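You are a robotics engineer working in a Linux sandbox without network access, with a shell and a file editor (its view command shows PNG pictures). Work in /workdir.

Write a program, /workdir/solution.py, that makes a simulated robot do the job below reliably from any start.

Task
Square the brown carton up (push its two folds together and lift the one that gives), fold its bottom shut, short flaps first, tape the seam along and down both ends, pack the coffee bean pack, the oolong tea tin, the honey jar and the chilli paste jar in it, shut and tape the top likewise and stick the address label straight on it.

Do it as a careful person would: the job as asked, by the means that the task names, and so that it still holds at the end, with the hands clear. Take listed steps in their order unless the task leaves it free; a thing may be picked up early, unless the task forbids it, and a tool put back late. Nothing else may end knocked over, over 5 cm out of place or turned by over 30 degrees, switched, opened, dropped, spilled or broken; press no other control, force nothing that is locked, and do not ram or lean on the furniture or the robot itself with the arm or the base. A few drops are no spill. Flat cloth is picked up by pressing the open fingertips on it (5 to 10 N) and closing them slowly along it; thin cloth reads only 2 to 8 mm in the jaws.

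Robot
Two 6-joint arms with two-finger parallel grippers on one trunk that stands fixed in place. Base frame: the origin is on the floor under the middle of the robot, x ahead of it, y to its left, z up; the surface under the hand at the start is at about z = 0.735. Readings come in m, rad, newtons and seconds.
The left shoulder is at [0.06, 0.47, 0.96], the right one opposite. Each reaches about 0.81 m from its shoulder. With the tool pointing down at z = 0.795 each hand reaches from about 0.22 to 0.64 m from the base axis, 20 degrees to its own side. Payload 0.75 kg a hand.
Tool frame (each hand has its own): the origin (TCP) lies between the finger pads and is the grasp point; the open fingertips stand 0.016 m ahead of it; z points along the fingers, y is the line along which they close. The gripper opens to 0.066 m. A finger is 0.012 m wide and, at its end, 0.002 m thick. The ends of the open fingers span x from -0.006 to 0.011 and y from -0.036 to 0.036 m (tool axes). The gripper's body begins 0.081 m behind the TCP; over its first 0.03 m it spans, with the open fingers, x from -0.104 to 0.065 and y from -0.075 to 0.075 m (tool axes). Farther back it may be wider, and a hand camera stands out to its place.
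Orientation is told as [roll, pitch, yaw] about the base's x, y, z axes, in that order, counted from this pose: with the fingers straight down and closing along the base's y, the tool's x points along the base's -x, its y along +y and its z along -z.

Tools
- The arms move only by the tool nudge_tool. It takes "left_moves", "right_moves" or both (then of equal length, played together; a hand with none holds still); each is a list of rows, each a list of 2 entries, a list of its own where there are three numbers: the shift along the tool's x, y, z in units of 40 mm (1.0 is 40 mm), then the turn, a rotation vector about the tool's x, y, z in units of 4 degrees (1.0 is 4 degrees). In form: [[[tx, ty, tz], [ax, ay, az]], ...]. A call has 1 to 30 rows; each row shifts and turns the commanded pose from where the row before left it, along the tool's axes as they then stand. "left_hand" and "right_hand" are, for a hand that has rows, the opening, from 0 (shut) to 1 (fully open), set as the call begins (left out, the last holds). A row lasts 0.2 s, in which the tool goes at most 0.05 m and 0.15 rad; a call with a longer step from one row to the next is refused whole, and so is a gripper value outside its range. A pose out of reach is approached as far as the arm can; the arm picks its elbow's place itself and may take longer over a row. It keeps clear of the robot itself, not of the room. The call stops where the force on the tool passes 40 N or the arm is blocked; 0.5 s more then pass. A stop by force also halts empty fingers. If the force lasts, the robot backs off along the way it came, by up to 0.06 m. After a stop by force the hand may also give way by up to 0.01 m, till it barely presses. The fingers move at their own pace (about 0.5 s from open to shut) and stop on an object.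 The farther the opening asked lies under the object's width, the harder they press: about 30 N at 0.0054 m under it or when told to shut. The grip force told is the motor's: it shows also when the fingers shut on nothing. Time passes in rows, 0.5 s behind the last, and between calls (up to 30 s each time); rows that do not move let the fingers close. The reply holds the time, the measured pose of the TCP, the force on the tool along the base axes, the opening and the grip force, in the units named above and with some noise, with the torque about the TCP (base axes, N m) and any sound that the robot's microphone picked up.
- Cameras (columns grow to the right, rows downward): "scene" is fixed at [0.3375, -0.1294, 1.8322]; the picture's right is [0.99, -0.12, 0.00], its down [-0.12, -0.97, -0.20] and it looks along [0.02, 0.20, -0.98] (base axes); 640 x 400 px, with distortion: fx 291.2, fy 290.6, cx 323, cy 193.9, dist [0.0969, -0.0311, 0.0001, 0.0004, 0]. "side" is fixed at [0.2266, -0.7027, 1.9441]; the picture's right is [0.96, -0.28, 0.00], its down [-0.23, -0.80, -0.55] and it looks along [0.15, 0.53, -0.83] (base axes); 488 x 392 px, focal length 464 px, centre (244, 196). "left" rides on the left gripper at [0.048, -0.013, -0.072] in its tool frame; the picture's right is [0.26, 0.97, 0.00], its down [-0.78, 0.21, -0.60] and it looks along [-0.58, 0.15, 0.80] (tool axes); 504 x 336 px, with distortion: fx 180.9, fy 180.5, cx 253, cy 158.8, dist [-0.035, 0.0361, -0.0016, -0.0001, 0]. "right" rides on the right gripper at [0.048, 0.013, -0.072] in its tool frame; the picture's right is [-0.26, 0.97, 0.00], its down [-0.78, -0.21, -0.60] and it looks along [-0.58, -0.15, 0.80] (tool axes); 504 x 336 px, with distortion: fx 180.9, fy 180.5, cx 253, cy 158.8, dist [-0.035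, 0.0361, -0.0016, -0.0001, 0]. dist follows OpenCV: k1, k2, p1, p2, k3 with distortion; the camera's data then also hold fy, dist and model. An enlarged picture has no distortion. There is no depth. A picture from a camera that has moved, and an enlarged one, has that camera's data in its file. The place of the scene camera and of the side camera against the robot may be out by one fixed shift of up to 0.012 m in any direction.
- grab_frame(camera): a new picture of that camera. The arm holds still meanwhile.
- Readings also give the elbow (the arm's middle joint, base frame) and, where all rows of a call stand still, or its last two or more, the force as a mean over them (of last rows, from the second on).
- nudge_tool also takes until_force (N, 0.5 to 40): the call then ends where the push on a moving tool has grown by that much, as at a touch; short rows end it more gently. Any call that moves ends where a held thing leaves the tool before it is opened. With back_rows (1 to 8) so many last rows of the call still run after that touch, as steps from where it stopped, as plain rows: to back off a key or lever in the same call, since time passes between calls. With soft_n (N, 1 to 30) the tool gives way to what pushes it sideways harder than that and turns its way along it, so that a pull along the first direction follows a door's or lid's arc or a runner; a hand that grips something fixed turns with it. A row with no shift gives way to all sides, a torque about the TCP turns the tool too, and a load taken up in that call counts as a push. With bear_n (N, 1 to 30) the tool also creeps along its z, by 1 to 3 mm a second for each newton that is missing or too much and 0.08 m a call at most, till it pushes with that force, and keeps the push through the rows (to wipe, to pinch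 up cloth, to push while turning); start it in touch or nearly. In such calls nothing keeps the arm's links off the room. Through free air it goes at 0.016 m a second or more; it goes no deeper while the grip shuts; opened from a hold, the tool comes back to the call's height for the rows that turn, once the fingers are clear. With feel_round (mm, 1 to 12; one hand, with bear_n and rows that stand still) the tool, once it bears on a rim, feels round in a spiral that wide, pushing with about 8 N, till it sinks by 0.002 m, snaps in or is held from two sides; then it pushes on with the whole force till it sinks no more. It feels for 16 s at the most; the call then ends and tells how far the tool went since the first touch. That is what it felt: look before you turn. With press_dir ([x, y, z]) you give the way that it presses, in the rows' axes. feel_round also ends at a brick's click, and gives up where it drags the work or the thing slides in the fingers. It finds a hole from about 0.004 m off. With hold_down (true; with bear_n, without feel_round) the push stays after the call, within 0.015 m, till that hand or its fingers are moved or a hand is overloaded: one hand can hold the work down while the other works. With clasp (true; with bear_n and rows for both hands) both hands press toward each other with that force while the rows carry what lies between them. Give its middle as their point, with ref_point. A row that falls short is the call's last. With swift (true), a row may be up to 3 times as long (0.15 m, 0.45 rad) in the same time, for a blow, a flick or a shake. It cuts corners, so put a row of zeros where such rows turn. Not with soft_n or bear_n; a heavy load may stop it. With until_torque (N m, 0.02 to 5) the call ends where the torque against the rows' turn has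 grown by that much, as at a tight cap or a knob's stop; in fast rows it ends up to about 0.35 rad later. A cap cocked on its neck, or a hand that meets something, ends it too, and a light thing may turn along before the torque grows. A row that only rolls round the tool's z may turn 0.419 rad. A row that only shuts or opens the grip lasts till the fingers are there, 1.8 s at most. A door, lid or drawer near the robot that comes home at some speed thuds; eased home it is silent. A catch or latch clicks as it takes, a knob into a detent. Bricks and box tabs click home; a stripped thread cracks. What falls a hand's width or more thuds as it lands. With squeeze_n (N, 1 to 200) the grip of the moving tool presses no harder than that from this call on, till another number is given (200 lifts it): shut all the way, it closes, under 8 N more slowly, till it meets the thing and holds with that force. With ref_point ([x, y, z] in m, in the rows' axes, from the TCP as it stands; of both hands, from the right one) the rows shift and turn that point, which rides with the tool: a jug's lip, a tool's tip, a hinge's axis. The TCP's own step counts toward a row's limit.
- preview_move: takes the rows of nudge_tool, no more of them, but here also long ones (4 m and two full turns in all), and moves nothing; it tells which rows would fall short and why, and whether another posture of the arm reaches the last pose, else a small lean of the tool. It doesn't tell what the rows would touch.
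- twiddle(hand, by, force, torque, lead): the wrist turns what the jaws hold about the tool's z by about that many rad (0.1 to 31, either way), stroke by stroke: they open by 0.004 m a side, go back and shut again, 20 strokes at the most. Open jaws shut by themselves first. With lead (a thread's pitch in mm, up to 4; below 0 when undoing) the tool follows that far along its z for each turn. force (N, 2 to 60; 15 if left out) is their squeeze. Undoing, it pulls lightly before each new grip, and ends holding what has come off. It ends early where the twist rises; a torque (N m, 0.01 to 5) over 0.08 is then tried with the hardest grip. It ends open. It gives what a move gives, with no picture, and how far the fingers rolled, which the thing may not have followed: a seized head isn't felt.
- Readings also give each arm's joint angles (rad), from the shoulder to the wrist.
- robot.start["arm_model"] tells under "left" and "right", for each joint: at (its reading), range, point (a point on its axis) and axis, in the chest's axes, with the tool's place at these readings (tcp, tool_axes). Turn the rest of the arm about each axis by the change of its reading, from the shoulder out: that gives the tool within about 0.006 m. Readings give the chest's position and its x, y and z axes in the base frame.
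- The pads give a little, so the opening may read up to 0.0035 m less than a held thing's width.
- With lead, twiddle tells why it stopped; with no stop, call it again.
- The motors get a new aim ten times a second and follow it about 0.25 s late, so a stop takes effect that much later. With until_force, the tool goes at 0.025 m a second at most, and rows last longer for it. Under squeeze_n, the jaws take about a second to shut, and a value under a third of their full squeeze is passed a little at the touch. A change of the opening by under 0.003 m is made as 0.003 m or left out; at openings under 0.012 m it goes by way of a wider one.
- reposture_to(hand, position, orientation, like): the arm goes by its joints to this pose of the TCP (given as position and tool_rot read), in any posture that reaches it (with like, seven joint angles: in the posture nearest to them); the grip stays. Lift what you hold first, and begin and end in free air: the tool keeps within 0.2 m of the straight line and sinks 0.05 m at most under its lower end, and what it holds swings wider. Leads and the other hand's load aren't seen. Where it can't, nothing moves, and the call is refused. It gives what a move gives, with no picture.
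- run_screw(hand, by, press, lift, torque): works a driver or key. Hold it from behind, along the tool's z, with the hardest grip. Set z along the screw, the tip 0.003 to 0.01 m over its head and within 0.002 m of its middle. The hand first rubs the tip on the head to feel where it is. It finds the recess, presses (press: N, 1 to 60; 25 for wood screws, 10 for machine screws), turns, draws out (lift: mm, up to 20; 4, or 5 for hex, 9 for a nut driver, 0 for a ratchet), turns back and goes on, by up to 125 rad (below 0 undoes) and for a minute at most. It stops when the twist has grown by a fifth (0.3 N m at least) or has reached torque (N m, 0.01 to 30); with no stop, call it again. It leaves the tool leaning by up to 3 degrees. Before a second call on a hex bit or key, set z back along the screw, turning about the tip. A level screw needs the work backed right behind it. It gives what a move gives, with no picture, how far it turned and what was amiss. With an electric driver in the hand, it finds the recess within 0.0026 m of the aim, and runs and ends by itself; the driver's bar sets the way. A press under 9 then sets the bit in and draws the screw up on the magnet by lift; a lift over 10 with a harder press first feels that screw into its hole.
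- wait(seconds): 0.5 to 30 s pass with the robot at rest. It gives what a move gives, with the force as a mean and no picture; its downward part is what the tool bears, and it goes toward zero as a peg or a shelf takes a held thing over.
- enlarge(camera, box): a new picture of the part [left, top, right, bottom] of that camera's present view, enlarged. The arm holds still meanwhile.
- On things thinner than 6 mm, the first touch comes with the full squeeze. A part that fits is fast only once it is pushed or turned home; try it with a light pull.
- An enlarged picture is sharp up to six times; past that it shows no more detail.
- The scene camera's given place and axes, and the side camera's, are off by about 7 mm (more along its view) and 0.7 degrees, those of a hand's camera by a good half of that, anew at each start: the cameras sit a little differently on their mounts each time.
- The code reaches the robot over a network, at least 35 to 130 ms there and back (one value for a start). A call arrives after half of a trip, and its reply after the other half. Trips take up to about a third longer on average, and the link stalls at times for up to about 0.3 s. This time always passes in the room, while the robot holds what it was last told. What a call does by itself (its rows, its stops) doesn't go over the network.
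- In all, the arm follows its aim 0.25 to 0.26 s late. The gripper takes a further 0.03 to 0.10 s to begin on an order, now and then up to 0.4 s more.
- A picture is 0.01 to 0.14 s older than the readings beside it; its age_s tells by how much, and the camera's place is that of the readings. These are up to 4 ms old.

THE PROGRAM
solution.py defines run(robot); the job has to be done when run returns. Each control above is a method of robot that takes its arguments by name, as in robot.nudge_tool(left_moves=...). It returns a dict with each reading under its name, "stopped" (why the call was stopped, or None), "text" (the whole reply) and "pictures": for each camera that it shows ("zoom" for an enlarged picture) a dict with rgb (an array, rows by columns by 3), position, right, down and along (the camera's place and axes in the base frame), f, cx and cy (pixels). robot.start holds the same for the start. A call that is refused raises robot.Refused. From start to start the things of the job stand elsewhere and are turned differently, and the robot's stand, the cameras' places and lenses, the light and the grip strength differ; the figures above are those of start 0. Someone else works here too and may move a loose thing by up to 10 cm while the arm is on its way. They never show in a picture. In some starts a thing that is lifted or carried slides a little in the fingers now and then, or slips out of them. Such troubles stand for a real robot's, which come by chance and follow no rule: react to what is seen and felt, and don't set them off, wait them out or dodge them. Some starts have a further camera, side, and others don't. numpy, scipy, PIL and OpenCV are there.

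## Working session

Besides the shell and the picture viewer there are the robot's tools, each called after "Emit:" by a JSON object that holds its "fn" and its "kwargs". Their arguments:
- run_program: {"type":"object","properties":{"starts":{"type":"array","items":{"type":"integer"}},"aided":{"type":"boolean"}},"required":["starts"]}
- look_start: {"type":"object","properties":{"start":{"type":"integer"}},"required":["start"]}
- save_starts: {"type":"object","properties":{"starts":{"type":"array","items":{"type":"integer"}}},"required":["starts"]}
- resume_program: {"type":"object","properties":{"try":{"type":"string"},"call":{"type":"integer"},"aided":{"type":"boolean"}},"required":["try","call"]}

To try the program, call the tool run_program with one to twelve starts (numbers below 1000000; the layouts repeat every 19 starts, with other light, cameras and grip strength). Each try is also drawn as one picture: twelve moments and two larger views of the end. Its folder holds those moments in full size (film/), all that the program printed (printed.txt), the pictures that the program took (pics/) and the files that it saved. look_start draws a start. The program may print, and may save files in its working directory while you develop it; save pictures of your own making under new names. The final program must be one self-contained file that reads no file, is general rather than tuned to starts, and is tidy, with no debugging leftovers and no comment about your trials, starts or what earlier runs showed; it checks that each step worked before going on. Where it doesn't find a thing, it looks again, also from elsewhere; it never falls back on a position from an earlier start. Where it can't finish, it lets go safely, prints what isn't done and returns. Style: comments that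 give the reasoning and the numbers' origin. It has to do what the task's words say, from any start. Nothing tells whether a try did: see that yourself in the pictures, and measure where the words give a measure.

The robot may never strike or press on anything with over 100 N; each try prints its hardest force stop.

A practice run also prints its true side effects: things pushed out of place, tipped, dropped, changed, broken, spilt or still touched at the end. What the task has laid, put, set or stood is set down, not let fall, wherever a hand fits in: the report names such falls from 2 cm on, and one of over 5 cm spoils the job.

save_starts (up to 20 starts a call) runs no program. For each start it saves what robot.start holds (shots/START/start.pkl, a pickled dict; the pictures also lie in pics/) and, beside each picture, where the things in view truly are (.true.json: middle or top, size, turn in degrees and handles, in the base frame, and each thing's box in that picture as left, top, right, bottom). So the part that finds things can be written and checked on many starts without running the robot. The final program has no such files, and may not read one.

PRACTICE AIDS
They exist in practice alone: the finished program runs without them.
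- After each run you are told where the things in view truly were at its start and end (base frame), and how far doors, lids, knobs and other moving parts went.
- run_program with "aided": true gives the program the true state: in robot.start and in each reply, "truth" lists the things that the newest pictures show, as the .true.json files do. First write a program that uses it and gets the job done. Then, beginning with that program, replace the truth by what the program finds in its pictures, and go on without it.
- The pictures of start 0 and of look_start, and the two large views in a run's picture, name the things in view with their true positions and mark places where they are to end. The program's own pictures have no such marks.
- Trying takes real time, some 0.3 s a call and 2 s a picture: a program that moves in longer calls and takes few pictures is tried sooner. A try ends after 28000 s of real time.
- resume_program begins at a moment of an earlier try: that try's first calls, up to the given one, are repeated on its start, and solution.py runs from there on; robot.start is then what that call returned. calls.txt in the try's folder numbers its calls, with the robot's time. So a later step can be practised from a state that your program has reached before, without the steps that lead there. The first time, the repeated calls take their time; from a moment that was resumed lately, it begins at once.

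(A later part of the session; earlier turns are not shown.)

```bash
cd /workdir && wc -l src/* && cat src/d_steps.py
```

```text
  190 src/a_math.py
  401 src/b_rig.py
  143 src/c1_view.py
  131 src/c2_cameras.py
  134 src/c3_eyes.py
   59 src/c4_carton.py
   73 src/c5_eyes.py
  717 src/d_steps.py
 1848 total


# --------------------------------------------------------------------- steps

POINT = vec(0, 0, TIP)
SIDE = {"left": 1, "right": -1}
ROLLS = ((1, 1), (-1, -1), (1, -1), (-1, 1))
GUN_GRASP = vec(-0.073, -0.026, 0.004), rot_z(np.pi) @ DOWN
GUN_BALLS = np.array([[0.027 * np.cos(a), 0.027 * np.sin(a), 0, 0.027] for a in np.arange(8) * np.pi / 4]
                     + [[u, -0.026, 0, 0.022] for u in (-0.11, -0.145, -0.175)]
                     + [[0.07, -0.035, 0, 0.025], [0.1, -0.055, 0, 0.022]])
FINGER_ENDS = np.array([[x, y, TIP] for x in (-0.006, 0.007) for y in (-0.035, -0.033, 0.033, 0.035)])
LEFT_CORNER = vec(-0.005, 0.033, TIP)
# wall angle; left hand: height, roll, tilt, swing, lean
AT_FOLD = np.array([(20, 0, -12, 28, 45, 0), (30, 0.003, -8, 28, 60, 4), (45, 0.005, 0, 22, 85, 18),
                    (60, 0.005, 0, 10, 90, 28), (75, 0.005, 0, 0, 90, 35), (88, 0.005, 0, 0, 90, 40)])
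ALONG = 0, -0.03, 0.03


def left_at_fold(along, angle, gap):
    low, roll, tilt, swing, lean = (np.interp(angle, AT_FOLD[:, 0], column) for column in AT_FOLD.T[1:])
    across = rot_z(-swing * DEG) @ -Y
    axes = rot_x(-lean * DEG) @ axes_zy(across * np.tan(tilt * DEG) - Z, -across) @ rot_y(roll * DEG)
    return posed(axes, LEFT_CORNER, vec(along, gap, low - ((FINGER_ENDS - LEFT_CORNER) @ axes[2]).min()))


def outer_tip(roll):
    return vec(0, -0.033 * roll, TIP)


def right_fold(along, angle, reach=0.15):
    return vec(along, -0.22, CARD) + rot_x(-angle * DEG) @ -Y * reach


def right_at_fold(along, angle, gap, roll):
    return posed(axes_zx(Y * np.tan(15 * DEG) - Z, -X * roll), outer_tip(roll), right_fold(along, angle, 0.152 + gap))


def astride(along, angle, gap, press, roll, tilt, pitch):
    axes = rot_y(-pitch * DEG) @ axes_zx(Y * np.tan(tilt * DEG) - Z, -X * roll)
    fold = right_fold(along, angle)
    edge = fold + rot_x(-angle * DEG) @ -Z * CARD
    ends = (FINGER_ENDS[FINGER_ENDS[:, 1] * roll > 0] - outer_tip(roll)) @ axes[2]
    z = max(fold[2] + CARD - press - ends.min(), 0.004)
    slope = min(-axes[1, 2] / axes[2, 2], 1 / np.tan(angle * DEG))
    return posed(axes, outer_tip(roll), vec(along, edge[1] + max(edge[2] - z, 0) * slope - gap, z))


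def aimed(head, dip, roll):
    return axes_zx(rot_z(head * DEG) @ rot_y(dip * DEG) @ X, roll * Z)


def tip_at(frame, axes, at):
    return compose(frame, posed(axes, POINT, at))


def drawn_back(pose, distance):
    return shifted(pose, -pose[1][:, 2] * distance)


def flap_push(top, out, head, along, roll, angles, steepest=50):
    return [tip_at(top, aimed(head, np.clip(28 + a / 4, 28, steepest), roll),
                   on_flap(out, a, 0.06 - 0.008 * np.clip(a / 90, 0, 1)) + along) for a in angles]


def by_hand(stops):
    """Routes out of a list of stops, each a pose for both hands."""
    return {hand: [stop[hand] for stop in stops] for hand in HANDS}


class Job:
    def __init__(self, rig, eyes):
        self.rig, self.eyes = rig, eyes

    def begin(self, name, options, routes_of, what, opening, skip=()):
        """Looks at a thing and takes the hands to the start of the best of its routes: anew, if it has moved by then."""
        for _ in range(4):
            pose = self.eyes.look(name)
            option, routes = self.rig.enter(options, partial(routes_of, pose), what, (name, *skip), opening)
            if not self.eyes.moved(name):
                self.rig.settle(*routes, rounds=3)
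                return pose, option, routes
        raise Trouble(f"the {name} does not stay in its place")

    def play(self, routes, first, last=None, **how):
        return self.rig.move({hand: route[first:last] for hand, route in routes.items()}, **how)

    def park(self, *hands):
        """Takes hands out to their own side, where they hide nothing from the scene camera."""
        rig = self.rig
        for hand in hands:
            side = SIDE[hand]
            rig.enter((0.8, 0, 1.6), lambda yaw: {hand: [(vec(0.14, 0.7 * side, 1.12), rot_z(yaw * side) @ DOWN)] * 2}, "park")

    def get_ready(self):
        """Calibrates arms and cameras against each other, and finds the things."""
        rig, cameras = self.rig, self.eyes.cameras
        # Until then the hands' places are some centimetres in doubt: they keep over all that stands on the table.
        rig.room.put("all", BASE, (vec(0.6, 0, 0.78), vec(0.6, 1, 0.05)), (vec(0.8, 0, 0.87), vec(0.17, 0.8, 0.17)),
                     (vec(0.8, 0.8, 1), vec(0.31, 0.29, 1)))
        self.park(*HANDS)
        table, heights = self.eyes.take_stock()
        looks = []
        for hand in HANDS:
            for q in cameras.POSTURES:
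                if rig.gaps(hand, [q], HANDS)[0] > 0.015:
                    rig.travel(hand, q)
                    looks.append((hand, *cameras.from_hand(hand), rig.arms[hand].way.copy()))
            self.park(hand)
        sights, left = cameras.calibrate(table, heights, looks)
        if left > 0.4 * DEG or min(sum(sight[0] == hand for sight in sights) for hand in HANDS) < 6:
            raise Trouble("the cameras do not agree on where the arms are")
        rig.room.remove("all")
        self.eyes.take_stock()

    def work_place(self, height, taping=False):
        at = {name: pose[0][1] for name, pose in self.eyes.at.items()}
        clear = max(0.02, at["label"] + 0.4 if height < 0.9 else 0)
        y = clear if taping else min(clear, 0.09, min(at[name] for name in GOODS) - 0.31)
        x = max(0.4, self.eyes.corner[0] + 0.085)
        return vec(x, max(y, at["gun"] + 0.2, x - 0.415), height), np.eye(3)

    # ------------------------------------------------------------ squaring

    def make_room(self):
        """Slides the flat carton, under two fingertips, to where both hands fit at its folds."""
        rig, eyes = self.rig, self.eyes
        fold = Y * FLAT[1] - Z * FLAT[2], np.eye(3)
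        folds = np.array([[x, y, 0, 0] for x in np.linspace(-FLAT[0], FLAT[0], 26) for y in (-FLAT[1], FLAT[1])])
        hands = np.concatenate([balls_at(pose, hand_balls(MAX_OPENING)) for along in ALONG for stop in ((2, 0.006), (30, -0.008))
                                for pose in (compose(fold, left_at_fold(along, *stop)), compose(fold, right_at_fold(along, *stop, 1)))])

        def gaps(flats, balls):
            return rig.room.gaps(np.array([balls_at(flat, balls) for flat in flats]), ("carton", "table"))

        def fit(flats):
            return np.minimum(gaps(flats, hands).reshape(len(flats), len(ALONG), -1).min(2).max(1), 0.012)

        def target(flat):
            changes = np.array(list(product(np.arange(-4, 6) * 0.015, np.arange(-4, 6) * 0.01, np.arange(-6, 7) * 3 * DEG)))
            flats = [nudged(flat, change) for change in changes]
            x, yaw = flat[0][0] + changes[:, 0], heading(flat[1][:, 0]) + changes[:, 2]
            worth = (fit(flats) + np.minimum(gaps(flats, folds).min(1) - 0.005, 0) - np.abs(np.clip(x, max(0.365, eyes.corner[0] + 0.1), 0.47) - x)
                     - 0.03 * (np.hypot(*changes.T[:2]) + np.abs(x - 0.45) / 2) - 0.005 * (np.abs(changes[:, 2]) + np.abs(yaw)))
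            return flats[worth.argmax()]

        def routes_of(_, option):
            dip, rolls = option
            flat = eyes.at["carton"]
            stops = [(flat, 0.04), (flat, 0.006), (flat, -0.008), (to, -0.008), (to, 0.04)]
            return {hand: [posed(aimed(-55 * side, dip, roll), POINT, place(pose, vec(-0.03, 0.15 * side, up + 0.005 - 0.002 * side)))
                           for pose, up in stops] for (hand, side), roll in zip(SIDE.items(), rolls)}

        for _ in range(3):
            eyes.look("carton")
            flat = eyes.at["carton"]
            P('   FIT', fit([flat]))  # DEV
            if fit([flat])[0] > 0.008 and flat[0][0] > 0.355:
                return
            to = target(flat)
            if max(apart(flat, to)) < 0.001:
                return
            P('   SLIDE', np.round((to[0] - flat[0]) * 1000), round((heading(to[1][:, 0]) - heading(flat[1][:, 0])) / DEG), fit([to]))  # DEV
            _, _, routes = self.begin("carton", [(82, rolls) for rolls in ROLLS], routes_of, "slide the flat carton", 0, ("table",))
            self.play(routes, 1, 2, step=0.012)
            self.play(routes, 2, 4, step=0.005)
            self.play(routes, 4, step=0.012)
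            eyes.enter("carton", to)
            self.park(*HANDS)

    def square(self):
        for higher in (0, -0.001, 0.0007, 0, -0.001, 0, 0, 0):
            self.eyes.look("carton")
            if self.eyes.carton.skew < 8:
                return
            if self.eyes.carton.skew > 83:
                self.make_room()
                self.squeeze(higher)
            else:
                self.open_out()
            self.park(*HANDS)
        raise Trouble("the carton does not open")

    def squeeze(self, higher):
        rig, eyes = self.rig, self.eyes
        raised = {hand: 0.0 for hand in HANDS}

        def hands(option, angle, gap, up=0.0):
            shift, along, roll = option
            fold = shifted(eyes.carton.left_fold(), -Y * shift * max(angle - 25, 0) / 35)
            poses = left_at_fold(along, angle, gap), right_at_fold(along, angle, min(gap, -0.008) if angle > 40 else gap, roll)
            return {hand: shifted(compose(fold, pose), Z * (raised[hand] + up)) for hand, pose in zip(HANDS, poses)}

        def routes_of(_, option):
            stops = ((2, 0.008, 0.05), (2, 0.006), (2, -0.007), (20, -0.012), (30, -0.009), (45, -0.004), (60, -0.002),
                     (45, -0.005), (30, -0.005), (20, -0.004), (20, 0.008), (20, 0.01, 0.06))
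            return by_hand([hands(option, *stop) for stop in stops])

        _, option, _ = self.begin("carton", list(product((0, 0.03, 0.06, 0.09), ALONG, (1, -1))), routes_of, "squeeze the folds", MAX_OPENING, ("table",))
        points = {"left": LEFT_CORNER, "right": outer_tip(option[2])}

        def span():
            return norm(np.subtract(*(place(rig.pose(hand), points[hand]) for hand in HANDS)))

        def told():  # DEV
            return round(span() * 1000, 1), *[np.round(rig.miss(hand, points[hand]) * 1000, 1) for hand in HANDS], *[np.round(rig.force(hand)) for hand in HANDS]  # DEV

        rig.move(hands(option, 2, 0.007, 0.012), step=0.015)
        rig.settle(*HANDS)
        touch = hands(option, 2, 0.006)
        touch["right"] = shifted(touch["right"], -Z * 0.0078)
        rig.move({hand: shifted(pose, -Z * 0.004) for hand, pose in touch.items()}, step=0.005)
        for hand, more in (("left", 0.0005), ("right", higher)):
            raised[hand] = np.clip(place(rig.pose(hand), points[hand])[2] - place(touch[hand], points[hand])[2], -0.003, 0.003) + more
        rig.move(hands(option, 2, 0.003), step=0.005)
        for hand in HANDS:
            rig.settle(hand, point=points[hand], within=vec(0.002, 0.0015, 0.0006), rounds=8)
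        P('   SET', np.round([raised[hand] * 1000 for hand in HANDS], 1), *told())  # DEV
        rig.swivel({hand: -eyes.carton.top[1][:, 1] * side * 0.01 for hand, side in SIDE.items()})
        flat = span()
        P('   FLAT', *told())  # DEV
        if DRY: flat = 0.37  # DEV
        push, opened = 0.007, False
        while not opened and flat > 0.361 and push < 0.04 and abs(rig.force("right")[1]) < 27:
            push += 0.005
            raised["left"] += 0.001 + np.clip((rig.force("left")[2] - 6) / 3000, -0.002, 0.005)
            if not all(rig.move(hands(option, angle, -push), step=0.008) for angle in (8, 20)):
                break
            P('   PUSH', round(push * 1000), round(raised["left"] * 1000, 1), *told())  # DEV
            opened = flat - span() > 0.0023
            if DRY: opened, flat = True, span() + 0.005  # DEV
        self.eyes.note("20")  # DEV
        raised["left"] = 0.0
        if opened and flat - span() < 0.02:
            routes = routes_of(None, option)
            self.play(routes, 3, 7, step=0.006)
            self.eyes.note("60")  # DEV
            self.play(routes, 7, step=0.008)
            eyes.expect(**lying_at(eyes.carton.left_fold(), 72))
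        else:
            rig.move(by_hand([hands(option, *stop) for stop in ((12, -0.008), (1, -0.005), (2, 0.006), (2, 0.008, 0.05))]), step=0.006)

    def open_out(self):
        rig, eyes = self.rig, self.eyes

        def end_of(shift):
            at = eyes.carton.left_fold()[0]
            return vec(np.clip(0.462 - 0.05 * (at[1] - shift), at[0] - 0.04, at[0] + 0.105), at[1] - shift, TABLE), np.eye(3)

        def routes_of(_, option):
            shift, along, roll, tilt, pitch = option
            start = np.clip(87 - eyes.carton.skew, 10, 80)

            def hands(t, angle, gap, press, up=0.0):
                fold = shifted(between(eyes.carton.left_fold(), end_of(shift), t), Z * up)
                late = np.clip((angle - 60) / 60, 0, 1)
                return {"left": compose(fold, left_at_fold(along, angle, gap + 0.004 * np.sin(angle * DEG))),
                        "right": compose(fold, astride(along, angle, gap, press, roll, 22 + (tilt - 22) * late, pitch * t))}

            stops = [(0, start, 0.012, 0, 0.05), (0, start, 0.012, 0), (0, start, -0.005, -0.004)]
            stops += [(t ** 1.5, start + (86 - start) * t, 0.002 * t - 0.005, -0.006 * (1 - t)) for t in np.linspace(0.2, 1, 5)] + [(1, 90, -0.001, 0.005)]
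            routes = by_hand([hands(*stop) for stop in stops])
            routes["left"] += [shifted(routes["left"][-1], away) for away in (Y * 0.015, vec(0, 0.02, 0.1))]
            stops = [(a, 0, 0.005) for a in (100, 110, 120, 130, 138)] + [(a, 0, 0.002) for a in (125, 110, 100)] + [(90, 0.003, -0.003), (86, 0.008, -0.045)]
            routes["right"] += [hands(1, *stop)["right"] for stop in stops]
            return routes

        def is_free(shift):
            walls = [[x, y + np.cos(angle * DEG) * r, np.sin(angle * DEG) * r, 0.012] for y, angle in ((0, 43), (-0.22, 100))
                     for x in np.linspace(-0.13, 0.13, 10) for r in np.linspace(0.03, 0.155, 7)]
            return end_of(shift)[0][1] > 0.03 and rig.room.gaps(balls_at(end_of(shift), np.array(walls)), ("carton", "table")).min() > 0

        wanted = eyes.carton.left_fold()[0][1] - 0.11 - self.work_place(1)[0][1]
        shifts = sorted(filter(is_free, np.arange(0, 0.125, 0.015)), key=lambda s: abs(s - wanted)) or [0.06]
        options = [(shift, along, *right) for shift in shifts for along in ALONG for right in ((1, 18, 25), (1, 30, 25), (1, 22, 0), (-1, 22, 25))]
        _, option, routes = self.begin("carton", options, routes_of, "open the carton out", MAX_OPENING, ("table",))
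        self.play(routes, 1, 2, step=0.012)
        rig.settle(*HANDS, rounds=2)
        self.play(routes, 2, 9, step=0.006)
        self.eyes.note("90", 0)  # DEV
        rig.move({"left": routes["left"][9:]}, step=0.015)
< truncated lines 292-454 >
...018, lean)}, step=0.005)
        rig.move({"right": gun(0.025, ROLLER_RADIUS - 0.018, lean - 5)}, step=0.006)
        self.eyes.note("rolled")  # DEV
        rig.move({"right": [gun(0.01, 0.04, lean - 5), gun(-0.1, 0.1, lean - 5)]}, step=0.012)
        self.feel_gun()
        rig.move({"left": shifted(rig.goal("left"), Z * 0.09 + Y * 0.03)}, step=0.015)

    # ------------------------------------------------------ moving the carton

    def push(self, plan, opening=0):
        """Two fingertips on the walls slide and turn the carton. plan(top) gives the touches, each (wall's normal,
        place along it), the angle and the shift."""
        def routes_of(top, option):
            dip, rolls = option
            touches, angle, shift = plan(top)
            touches = sorted(touches, key=lambda t: -(rot_z(angle / 2) @ top[1] @ (t[0] * vec(WIDE, LONG, 0) + t[1]))[1])

            def tips(t, gap, up):
                axes = rot_z(angle * t) @ top[1]
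                swivel = heading(axes[:, 0]) / DEG if opening else 0
                return {hand: posed(aimed(swivel - 90 * side, dip, roll), POINT, top[0] + shift * t + Z * up + axes @ (
                            along + out * (vec(WIDE, LONG, 0) + CARD / 2 + gap + 0.005 + 0.007 * abs((axes @ out)[0]))))
                        for (hand, side), roll, (out, along) in zip(SIDE.items(), rolls, touches)}

            stops = [(0, 0.012, 0.04), (0, 0.012, -0.018)] + [(t, 0, -0.018) for t in np.linspace(0, 1, 9)]
            return by_hand([tips(*stop) for stop in stops + [(1, 0.012, -0.018), (1, 0.015, 0.04)]])

        top, _, routes = self.begin("carton", [(dip, rolls) for dip in (55, 45, 36, 28) for rolls in ROLLS], routes_of, "move the carton", opening)
        self.play(routes, 1, 3, step=0.015)
        self.play(routes, 3, step=0.012)
        _, angle, shift = plan(top)
        self.eyes.expect(top=(top[0] + shift, rot_z(angle) @ top[1]))

    def turn(self, out, yaw, to):
        """Turns the carton to the heading `yaw`, by pushing on two walls like a spanner."""
        def plan(top):
            angle = wrap(yaw - heading(top[1][:, 0]))
            along = np.cross(Z, out) * np.sign(angle) * (0.06 if out[0] else 0.045)
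            return [(out, along), (-out, -along)], angle, (to[0] - top[0]) * (X + Y)

        self.push(plan)

    def turn_round(self, to):
        self.turn(X, 100 * DEG, to)
        self.turn(Y, np.pi, to)
        at, axes = self.eyes.carton.top
        self.eyes.expect(top=(at, axes @ rot_z(np.pi)))

    def shove(self, to):
        def off(top):
            return (to[0] - top[0]) * (X + Y), -heading(top[1][:, 0])

        for _ in range(4):
            shift, askew = off(self.eyes.look("carton"))
            out = -np.sign(shift[0]) * X
            if abs(askew) > 25 * DEG:
                self.turn(Y, 0, to)
            elif abs(shift[1]) > 0.015 or abs(askew) > 6 * DEG:
                self.push(lambda top: ([(Y, 0 * X), (-Y, 0 * X)], off(top)[1], off(top)[0] * Y), MAX_OPENING)
            elif abs(shift[0]) > 0.015:
                self.push(lambda top: ([(out, Y * 0.08), (out, -Y * 0.08)], off(top)[1], off(top)[0] * X))
            else:
                return

    def lay_down(self, at):
        """Takes the carton, which stands on its top flaps, by its end walls and lays it down, those flaps to the robot."""
        rig = self.rig
        pivot = vec(-0.058, 0, -0.026)
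        edge = vec(WIDE + CARD / 2, 0, -2 * HALF_HIGH - FLAP)

        def routes_of(top, roll):
            start, end = place(top, edge) * vec(1, 1, 0), vec(at[0] - HALF_HIGH - FLAP, at[1], 0)

            def hands(angle, gap, up):
                t = min(angle / 55, 1)
                axes = rot_z(heading(top[1][:, 0]) * (1 - t))
                middle = start + (end - start) * t + Z * (TABLE + up) + axes @ rot_y(angle * DEG) @ (pivot - edge)
                return {hand: tip_at((middle, axes), axes_zx(-Y * side - Z * np.tan(6 * DEG), rot_y((angle + roll) * DEG) @ X),
                                     Y * side * (LONG + CARD / 2 + 0.001 + gap)) for hand, side in SIDE.items()}

            stops = [(0, 0.025, 0.03), (0, 0.008, 0), (0, -0.009, 0)] + [(a, -0.009, 0.006) for a in (5, 15, 25, 35, 45, 55)]
            stops += [(a, -0.009, 0.002) for a in (65, 75, 85)] + [(90, -0.009, -0.002), (90, 0.012, 0), (90, 0.02, 0.08)]
            return by_hand([hands(*stop) for stop in stops])

        _, _, routes = self.begin("carton", (0, 30, 45, -30), routes_of, "lay the carton down", 0)
        self.play(routes, 1, 2, step=0.015)
        rig.settle(*HANDS, rounds=2)
        self.play(routes, 2, 3, step=0.005)
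        self.play(routes, 3, 9, step=0.008, turn=0.06)
        self.eyes.note("55")  # DEV
        self.play(routes, 9, 13, step=0.008, turn=0.06)
        self.play(routes, 13)
        self.eyes.expect(**lying_at((vec(at[0], at[1] + LONG, TABLE), np.eye(3)), 0), upper=(0,) * 4, lower=(90,) * 4)

    @staticmethod
    def pinches(top, lean, across, rolls, back=0.0, angle=0):
        """Both hands at the short flaps; the fingers lean toward -x of the carton and the flaps are turned by angle."""
        z = -Z * np.cos(lean * DEG) - X * np.sin(lean * DEG)
        return {hand: compose(top, with_flap(Y * side, angle, (vec(across, side * LONG, 0.046) - z * back, axes_zy(z, roll * Y))))
                for (hand, side), roll in zip(SIDE.items(), rolls)}

    def stand_up(self, height):
        """Pinches the short flaps of the lying carton and stands it up, those flaps on top at `height`."""
        rig = self.rig

        def upright(top, x):
            return vec(x, top[0][1], height), rot_z(heading(top[1][:, 1]) - np.pi / 2)

        def routes_of(top, option):
            lean, x, spread = option
            end = upright(top, x)

            def carried(t):
                at, axes = between(top, end, t)
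                low = (WIDE + CARD / 2) * np.cos(t * np.pi / 2) + (height - TABLE) * np.sin(t * np.pi / 2)
                return vec(*at[:2], TABLE + low + 0.018), axes

            stops = [(top, 0.06, 0), (top, 0, 0)] + [(carried(t), 0, spread * t) for t in np.linspace(0, 1, 9)]
            return by_hand([self.pinches(box, lean, 0.022, ROLLS[0], *stop) for box, *stop in stops + [(shifted(end, -Z * 0.001), 0, spread)]]
                           + [self.pinches(end, 0, 0, ROLLS[0], back, spread * 0.7) for back in (0.02, 0.055)])

        places = [x for x in (0.38, 0.36, 0.34, 0.32, 0.3, 0.4) if x > self.eyes.corner[0] + 0.03]
        options = [(lean, x, spread) for spread in (0, -12, -24) for x in places for lean in (27, 20, 35, 14)]
        top, option, routes = self.begin("carton", options, routes_of, "stand the carton up", 0.035)
        self.play(routes, 1, 2, step=0.012)
        rig.settle(*HANDS)
        rig.grip({hand: 0 for hand in HANDS})
        self.eyes.note("pinched")  # DEV
        self.play(routes, 2, 11, step=0.015, turn=0.07)
        self.eyes.note("air")  # DEV
        self.play(routes, 11, 12, step=0.004)
        rig.grip({hand: 0.025 for hand in HANDS})
        self.play(routes, 12, step=0.015)
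        self.eyes.expect(top=upright(top, option[1]), upper=(0, 0, option[2] * 0.46, option[2] * 0.46))

    def carry(self, to, splay=0):
        """Carries the open carton by its short flaps to the pose `to`, and bends them outward if asked."""
        rig = self.rig

        def routes_of(top, option):
            lean, rolls = option
            stops = [(top, 0.055, 0), (top, 0, 0), (shifted(top, Z * 0.012), 0, 0), (shifted(to, Z * 0.012), 0, 0), (to, 0, 0)]
            stops += [(to, 0, splay * t) for t in (0.25, 0.5, 0.75, 1, 0.75, 0.55)] + [(to, 0.06, splay * 0.55)]
            return by_hand([self.pinches(box, lean, 0, rolls, back, angle) for box, back, angle in stops])

        _, _, routes = self.begin("carton", [(lean, rolls) for lean in (-20, -30, -10, -40) for rolls in ROLLS[:2]], routes_of, "carry the carton", 0.03)
        self.play(routes, 1, 2, step=0.012)
        rig.settle(*HANDS, rounds=2)
        rig.grip({hand: 0 for hand in HANDS})
        self.play(routes, 2, 4, step=0.012)
        self.play(routes, 4, 11, step=0.006, turn=0.07)
        rig.grip({hand: 0.025 for hand in HANDS})
        self.play(routes, 11, step=0.015)
        self.eyes.expect(top=to, upper=(0, 0, splay * 0.46, splay * 0.46))

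    # ------------------------------------------------------ goods and label

    def pack(self, name):
        rig, top = self.rig, self.eyes.look("carton")
        width, length, height, slot = GOODS[name]
        floor = TABLE + 0.008 - top[0][2]
        grasp = vec(0, 0, height - 0.017)
        slide = 0.0 if slot > 0.05 else 0.011

        def routes_of(item, option):
            tilt, roll, yaw = option

            def tool(frame, at, least=-90):
                axes = axes_zx(rot_x(-max(tilt, least) * DEG) @ -Z, roll * Y)
                return compose(frame, posed(axes, vec(0, 0, TIP - 0.004), at + grasp))

            here = item[0], item[1] @ rot_z(yaw * DEG)
            over = min(slot + 0.08, 0.05)
            way = [tool(here, Z * up) for up in (0.05, 0, 0.095)]
            way += [tool((0.6 * here[0] * (X + Y) + 0.4 * top[0] * (X + Y) + Z * top[0][2], between(here, top, 0.5)[1]), Z * 0.085)]
            way += [tool(top, vec(0, over + 0.07, 0.085), 15), tool(top, vec(0, over, 0.08), 20), tool(top, vec(0, slot + slide, -0.01), 0)]
            way += [tool(top, vec(0, t, floor + up)) for t, up in (
                (slot + slide, 0.045), (slot + slide, 0.004), (slot, 0.003), (slot, -0.001), (slot, 0.03))]
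            return {"left": way + [tool(top, vec(0, over, 0.03), 15)]}

        yaws = range(0, 360, 30) if width == length else (0, 180)
        options = [(tilt, roll, yaw) for tilt in (10, 20, 0, 30, -12) for roll in (1, -1) for yaw in yaws]
        _, _, routes = self.begin(name, options, routes_of, "pack the " + name, width + 0.012, ("right",))
        self.play(routes, 1, 2, step=0.012)
        rig.settle("left", rounds=2)
        rig.grip({"left": 0}, rows=5, squeeze_n=15)
        self.play(routes, 2, 3, step=0.015)
        self.play(routes, 3, 7, step=0.018)
        rig.settle("left", rounds=3)
        self.play(routes, 7, 10, step=0.008)
        rig.settle("left", rounds=1)
        self.play(routes, 10, 11, step=0.002)
        self.eyes.note("down")  # DEV
        rig.grip({"left": width + 0.008}, squeeze_n=200)
        self.play(routes, 11, step=0.012)
        self.eyes.enter(name, compose(top, (vec(0, slot, floor), np.eye(3))))

    def stick_label(self):
        rig, arm = self.rig, self.rig.arms["right"]
        middle = vec(-0.034, 0, CARD)

        def pinch(frame, at, dip, roll, head=0):
            return tip_at(frame, axes_zy(rot_z(head * DEG) @ rot_y(dip * DEG) @ X, roll * Z), at)

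        def taking(label, option):
            ahead = rot_z(option[2] * DEG) @ X
            return {"right": [pinch(label, vec(-0.044, 0, z) - ahead * back, *option) for back, z in ((0.03, 0.0065), (0, 0.0005), (0, 0.006), (0, 0.1))]}

        def laying(top, option):
            return {"right": [pinch(top, middle + vec(0, y, z), *option[:2], option[2] + 90) for y, z in ((-0.06, 0.13), (-0.07, 0.085), (-0.044, 0.019))]}

        options = [(dip, roll, head) for head in (0, -20, 20, -35, 35) for dip in (42, 35) for roll in (1, -1)]
        options = [option for option in options if rig.merit("right", laying(self.eyes.carton.top, option)["right"], ("carton", *HANDS))[0] > 0.45]
        _, option, routes = self.begin("label", options, taking, "take the label", 0.025)
        self.play(routes, 1, 2, step=0.008)
        rig.settle("right", rounds=3)
        self.play(routes, 2, 3, step=0.002, opening={"right": 0})
        rig.grip({"right": 0})
        self.play(routes, 3, step=0.006)
        self.eyes.note("label up")  # DEV
        tool = rig.goal("right")
        arm.load = balls_at(invert(tool), np.array([[*place(tool, POINT) + vec(0.6, 0, -0.8) * r, 0.035] for r in (0.03, 0.06, 0.085)]))

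        top, _, routes = self.begin("carton", [option], laying, "lay the label on", None, ("table",))
        self.play(routes, 1, step=0.006)
        arm.load = NO_BALLS
        rig.settle("right", rounds=2)
        self.eyes.note("label laid")  # DEV

        def tip(side, x, y, z, roll):
            return tip_at(top, aimed(-90 * side, 60, roll), middle + vec(x, y * side, z))

        def dabs(roll):
            return {"left": [tip(1, 0, 0.045, 0.03, roll)] + [tip(1, 0, y, z, roll) for y in (0.045, 0.022, 0) for z in (0.008, -0.008, 0.008)]}

        _, routes = rig.enter((1, -1), dabs, "press the label", ("carton", "right", *GOODS), 0)
        rig.settle("left", rounds=2)
        self.play(routes, 1, -1, step=0.006)
        rig.grip({"right": 0.012})
        rig.move({"right": drawn_back(rig.goal("right"), 0.02)}, step=0.004)
        rig.move({"right": drawn_back(rig.goal("right"), 0.05)}, step=0.01)
        rig.move({"left": shifted(rig.goal("left"), Z * 0.04)}, step=0.01)
        self.eyes.note("label free")  # DEV

        def strokes(rolls):
            stops = [(0, 0.012, 0.03)] + [(x, y, z) for x in (0, -0.027, 0.027) for y, z in ((0.007, 0.008), (0.007, -0.008), (0.052, -0.008), (0.052, 0.008))]
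            return {hand: [tip(side, *stop, roll) for stop in stops + [(0.027, 0.06, 0.06)]] for (hand, side), roll in zip(SIDE.items(), rolls)}

        _, routes = rig.enter(ROLLS, strokes, "smooth the label", ("carton", *GOODS), 0)
        rig.settle(*HANDS, rounds=2)
        self.play(routes, 1, step=0.008)

    # ----------------------------------------------------------- the whole job

    def tape(self, to):
        for half in range(2):
            if half:
                self.turn_round(to)
            self.shove(to)
            self.hold()
            self.take_gun()
            self.strip()
            self.return_gun()
            self.eyes.stage(f"strip{half}")  # DEV

    def steps(self):
        inverted, upright = self.work_place(0.912), self.work_place(0.838)
        return [("square", self.square), ("up1", partial(self.stand_up, 0.912)), ("carry1", partial(self.carry, inverted)),
                ("short1", self.fold_short), ("long1", self.fold_long), ("tape1", partial(self.tape, inverted)),
                ("lay", partial(self.lay_down, vec(0.47, inverted[0][1], 0))), ("up2", partial(self.stand_up, 0.838)),
                ("carry2", partial(self.carry, upright, -70)), ("splay", partial(self.bend_long, 0, -70, -26)),
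                ("park", partial(self.park, "right")), *((name.split()[0], partial(self.pack, name)) for name in GOODS),
                ("packed", partial(self.rig.room.remove, *GOODS)), ("unsplay", partial(self.bend_long, -26, 9, -3)), ("short2", partial(self.fold_short, -50)), ("long2", self.fold_long),
                ("tape2", partial(self.tape, self.work_place(0.838, True))), ("back", partial(self.shove, upright)), ("label", self.stick_label), ("end", partial(self.park, *HANDS))]
```

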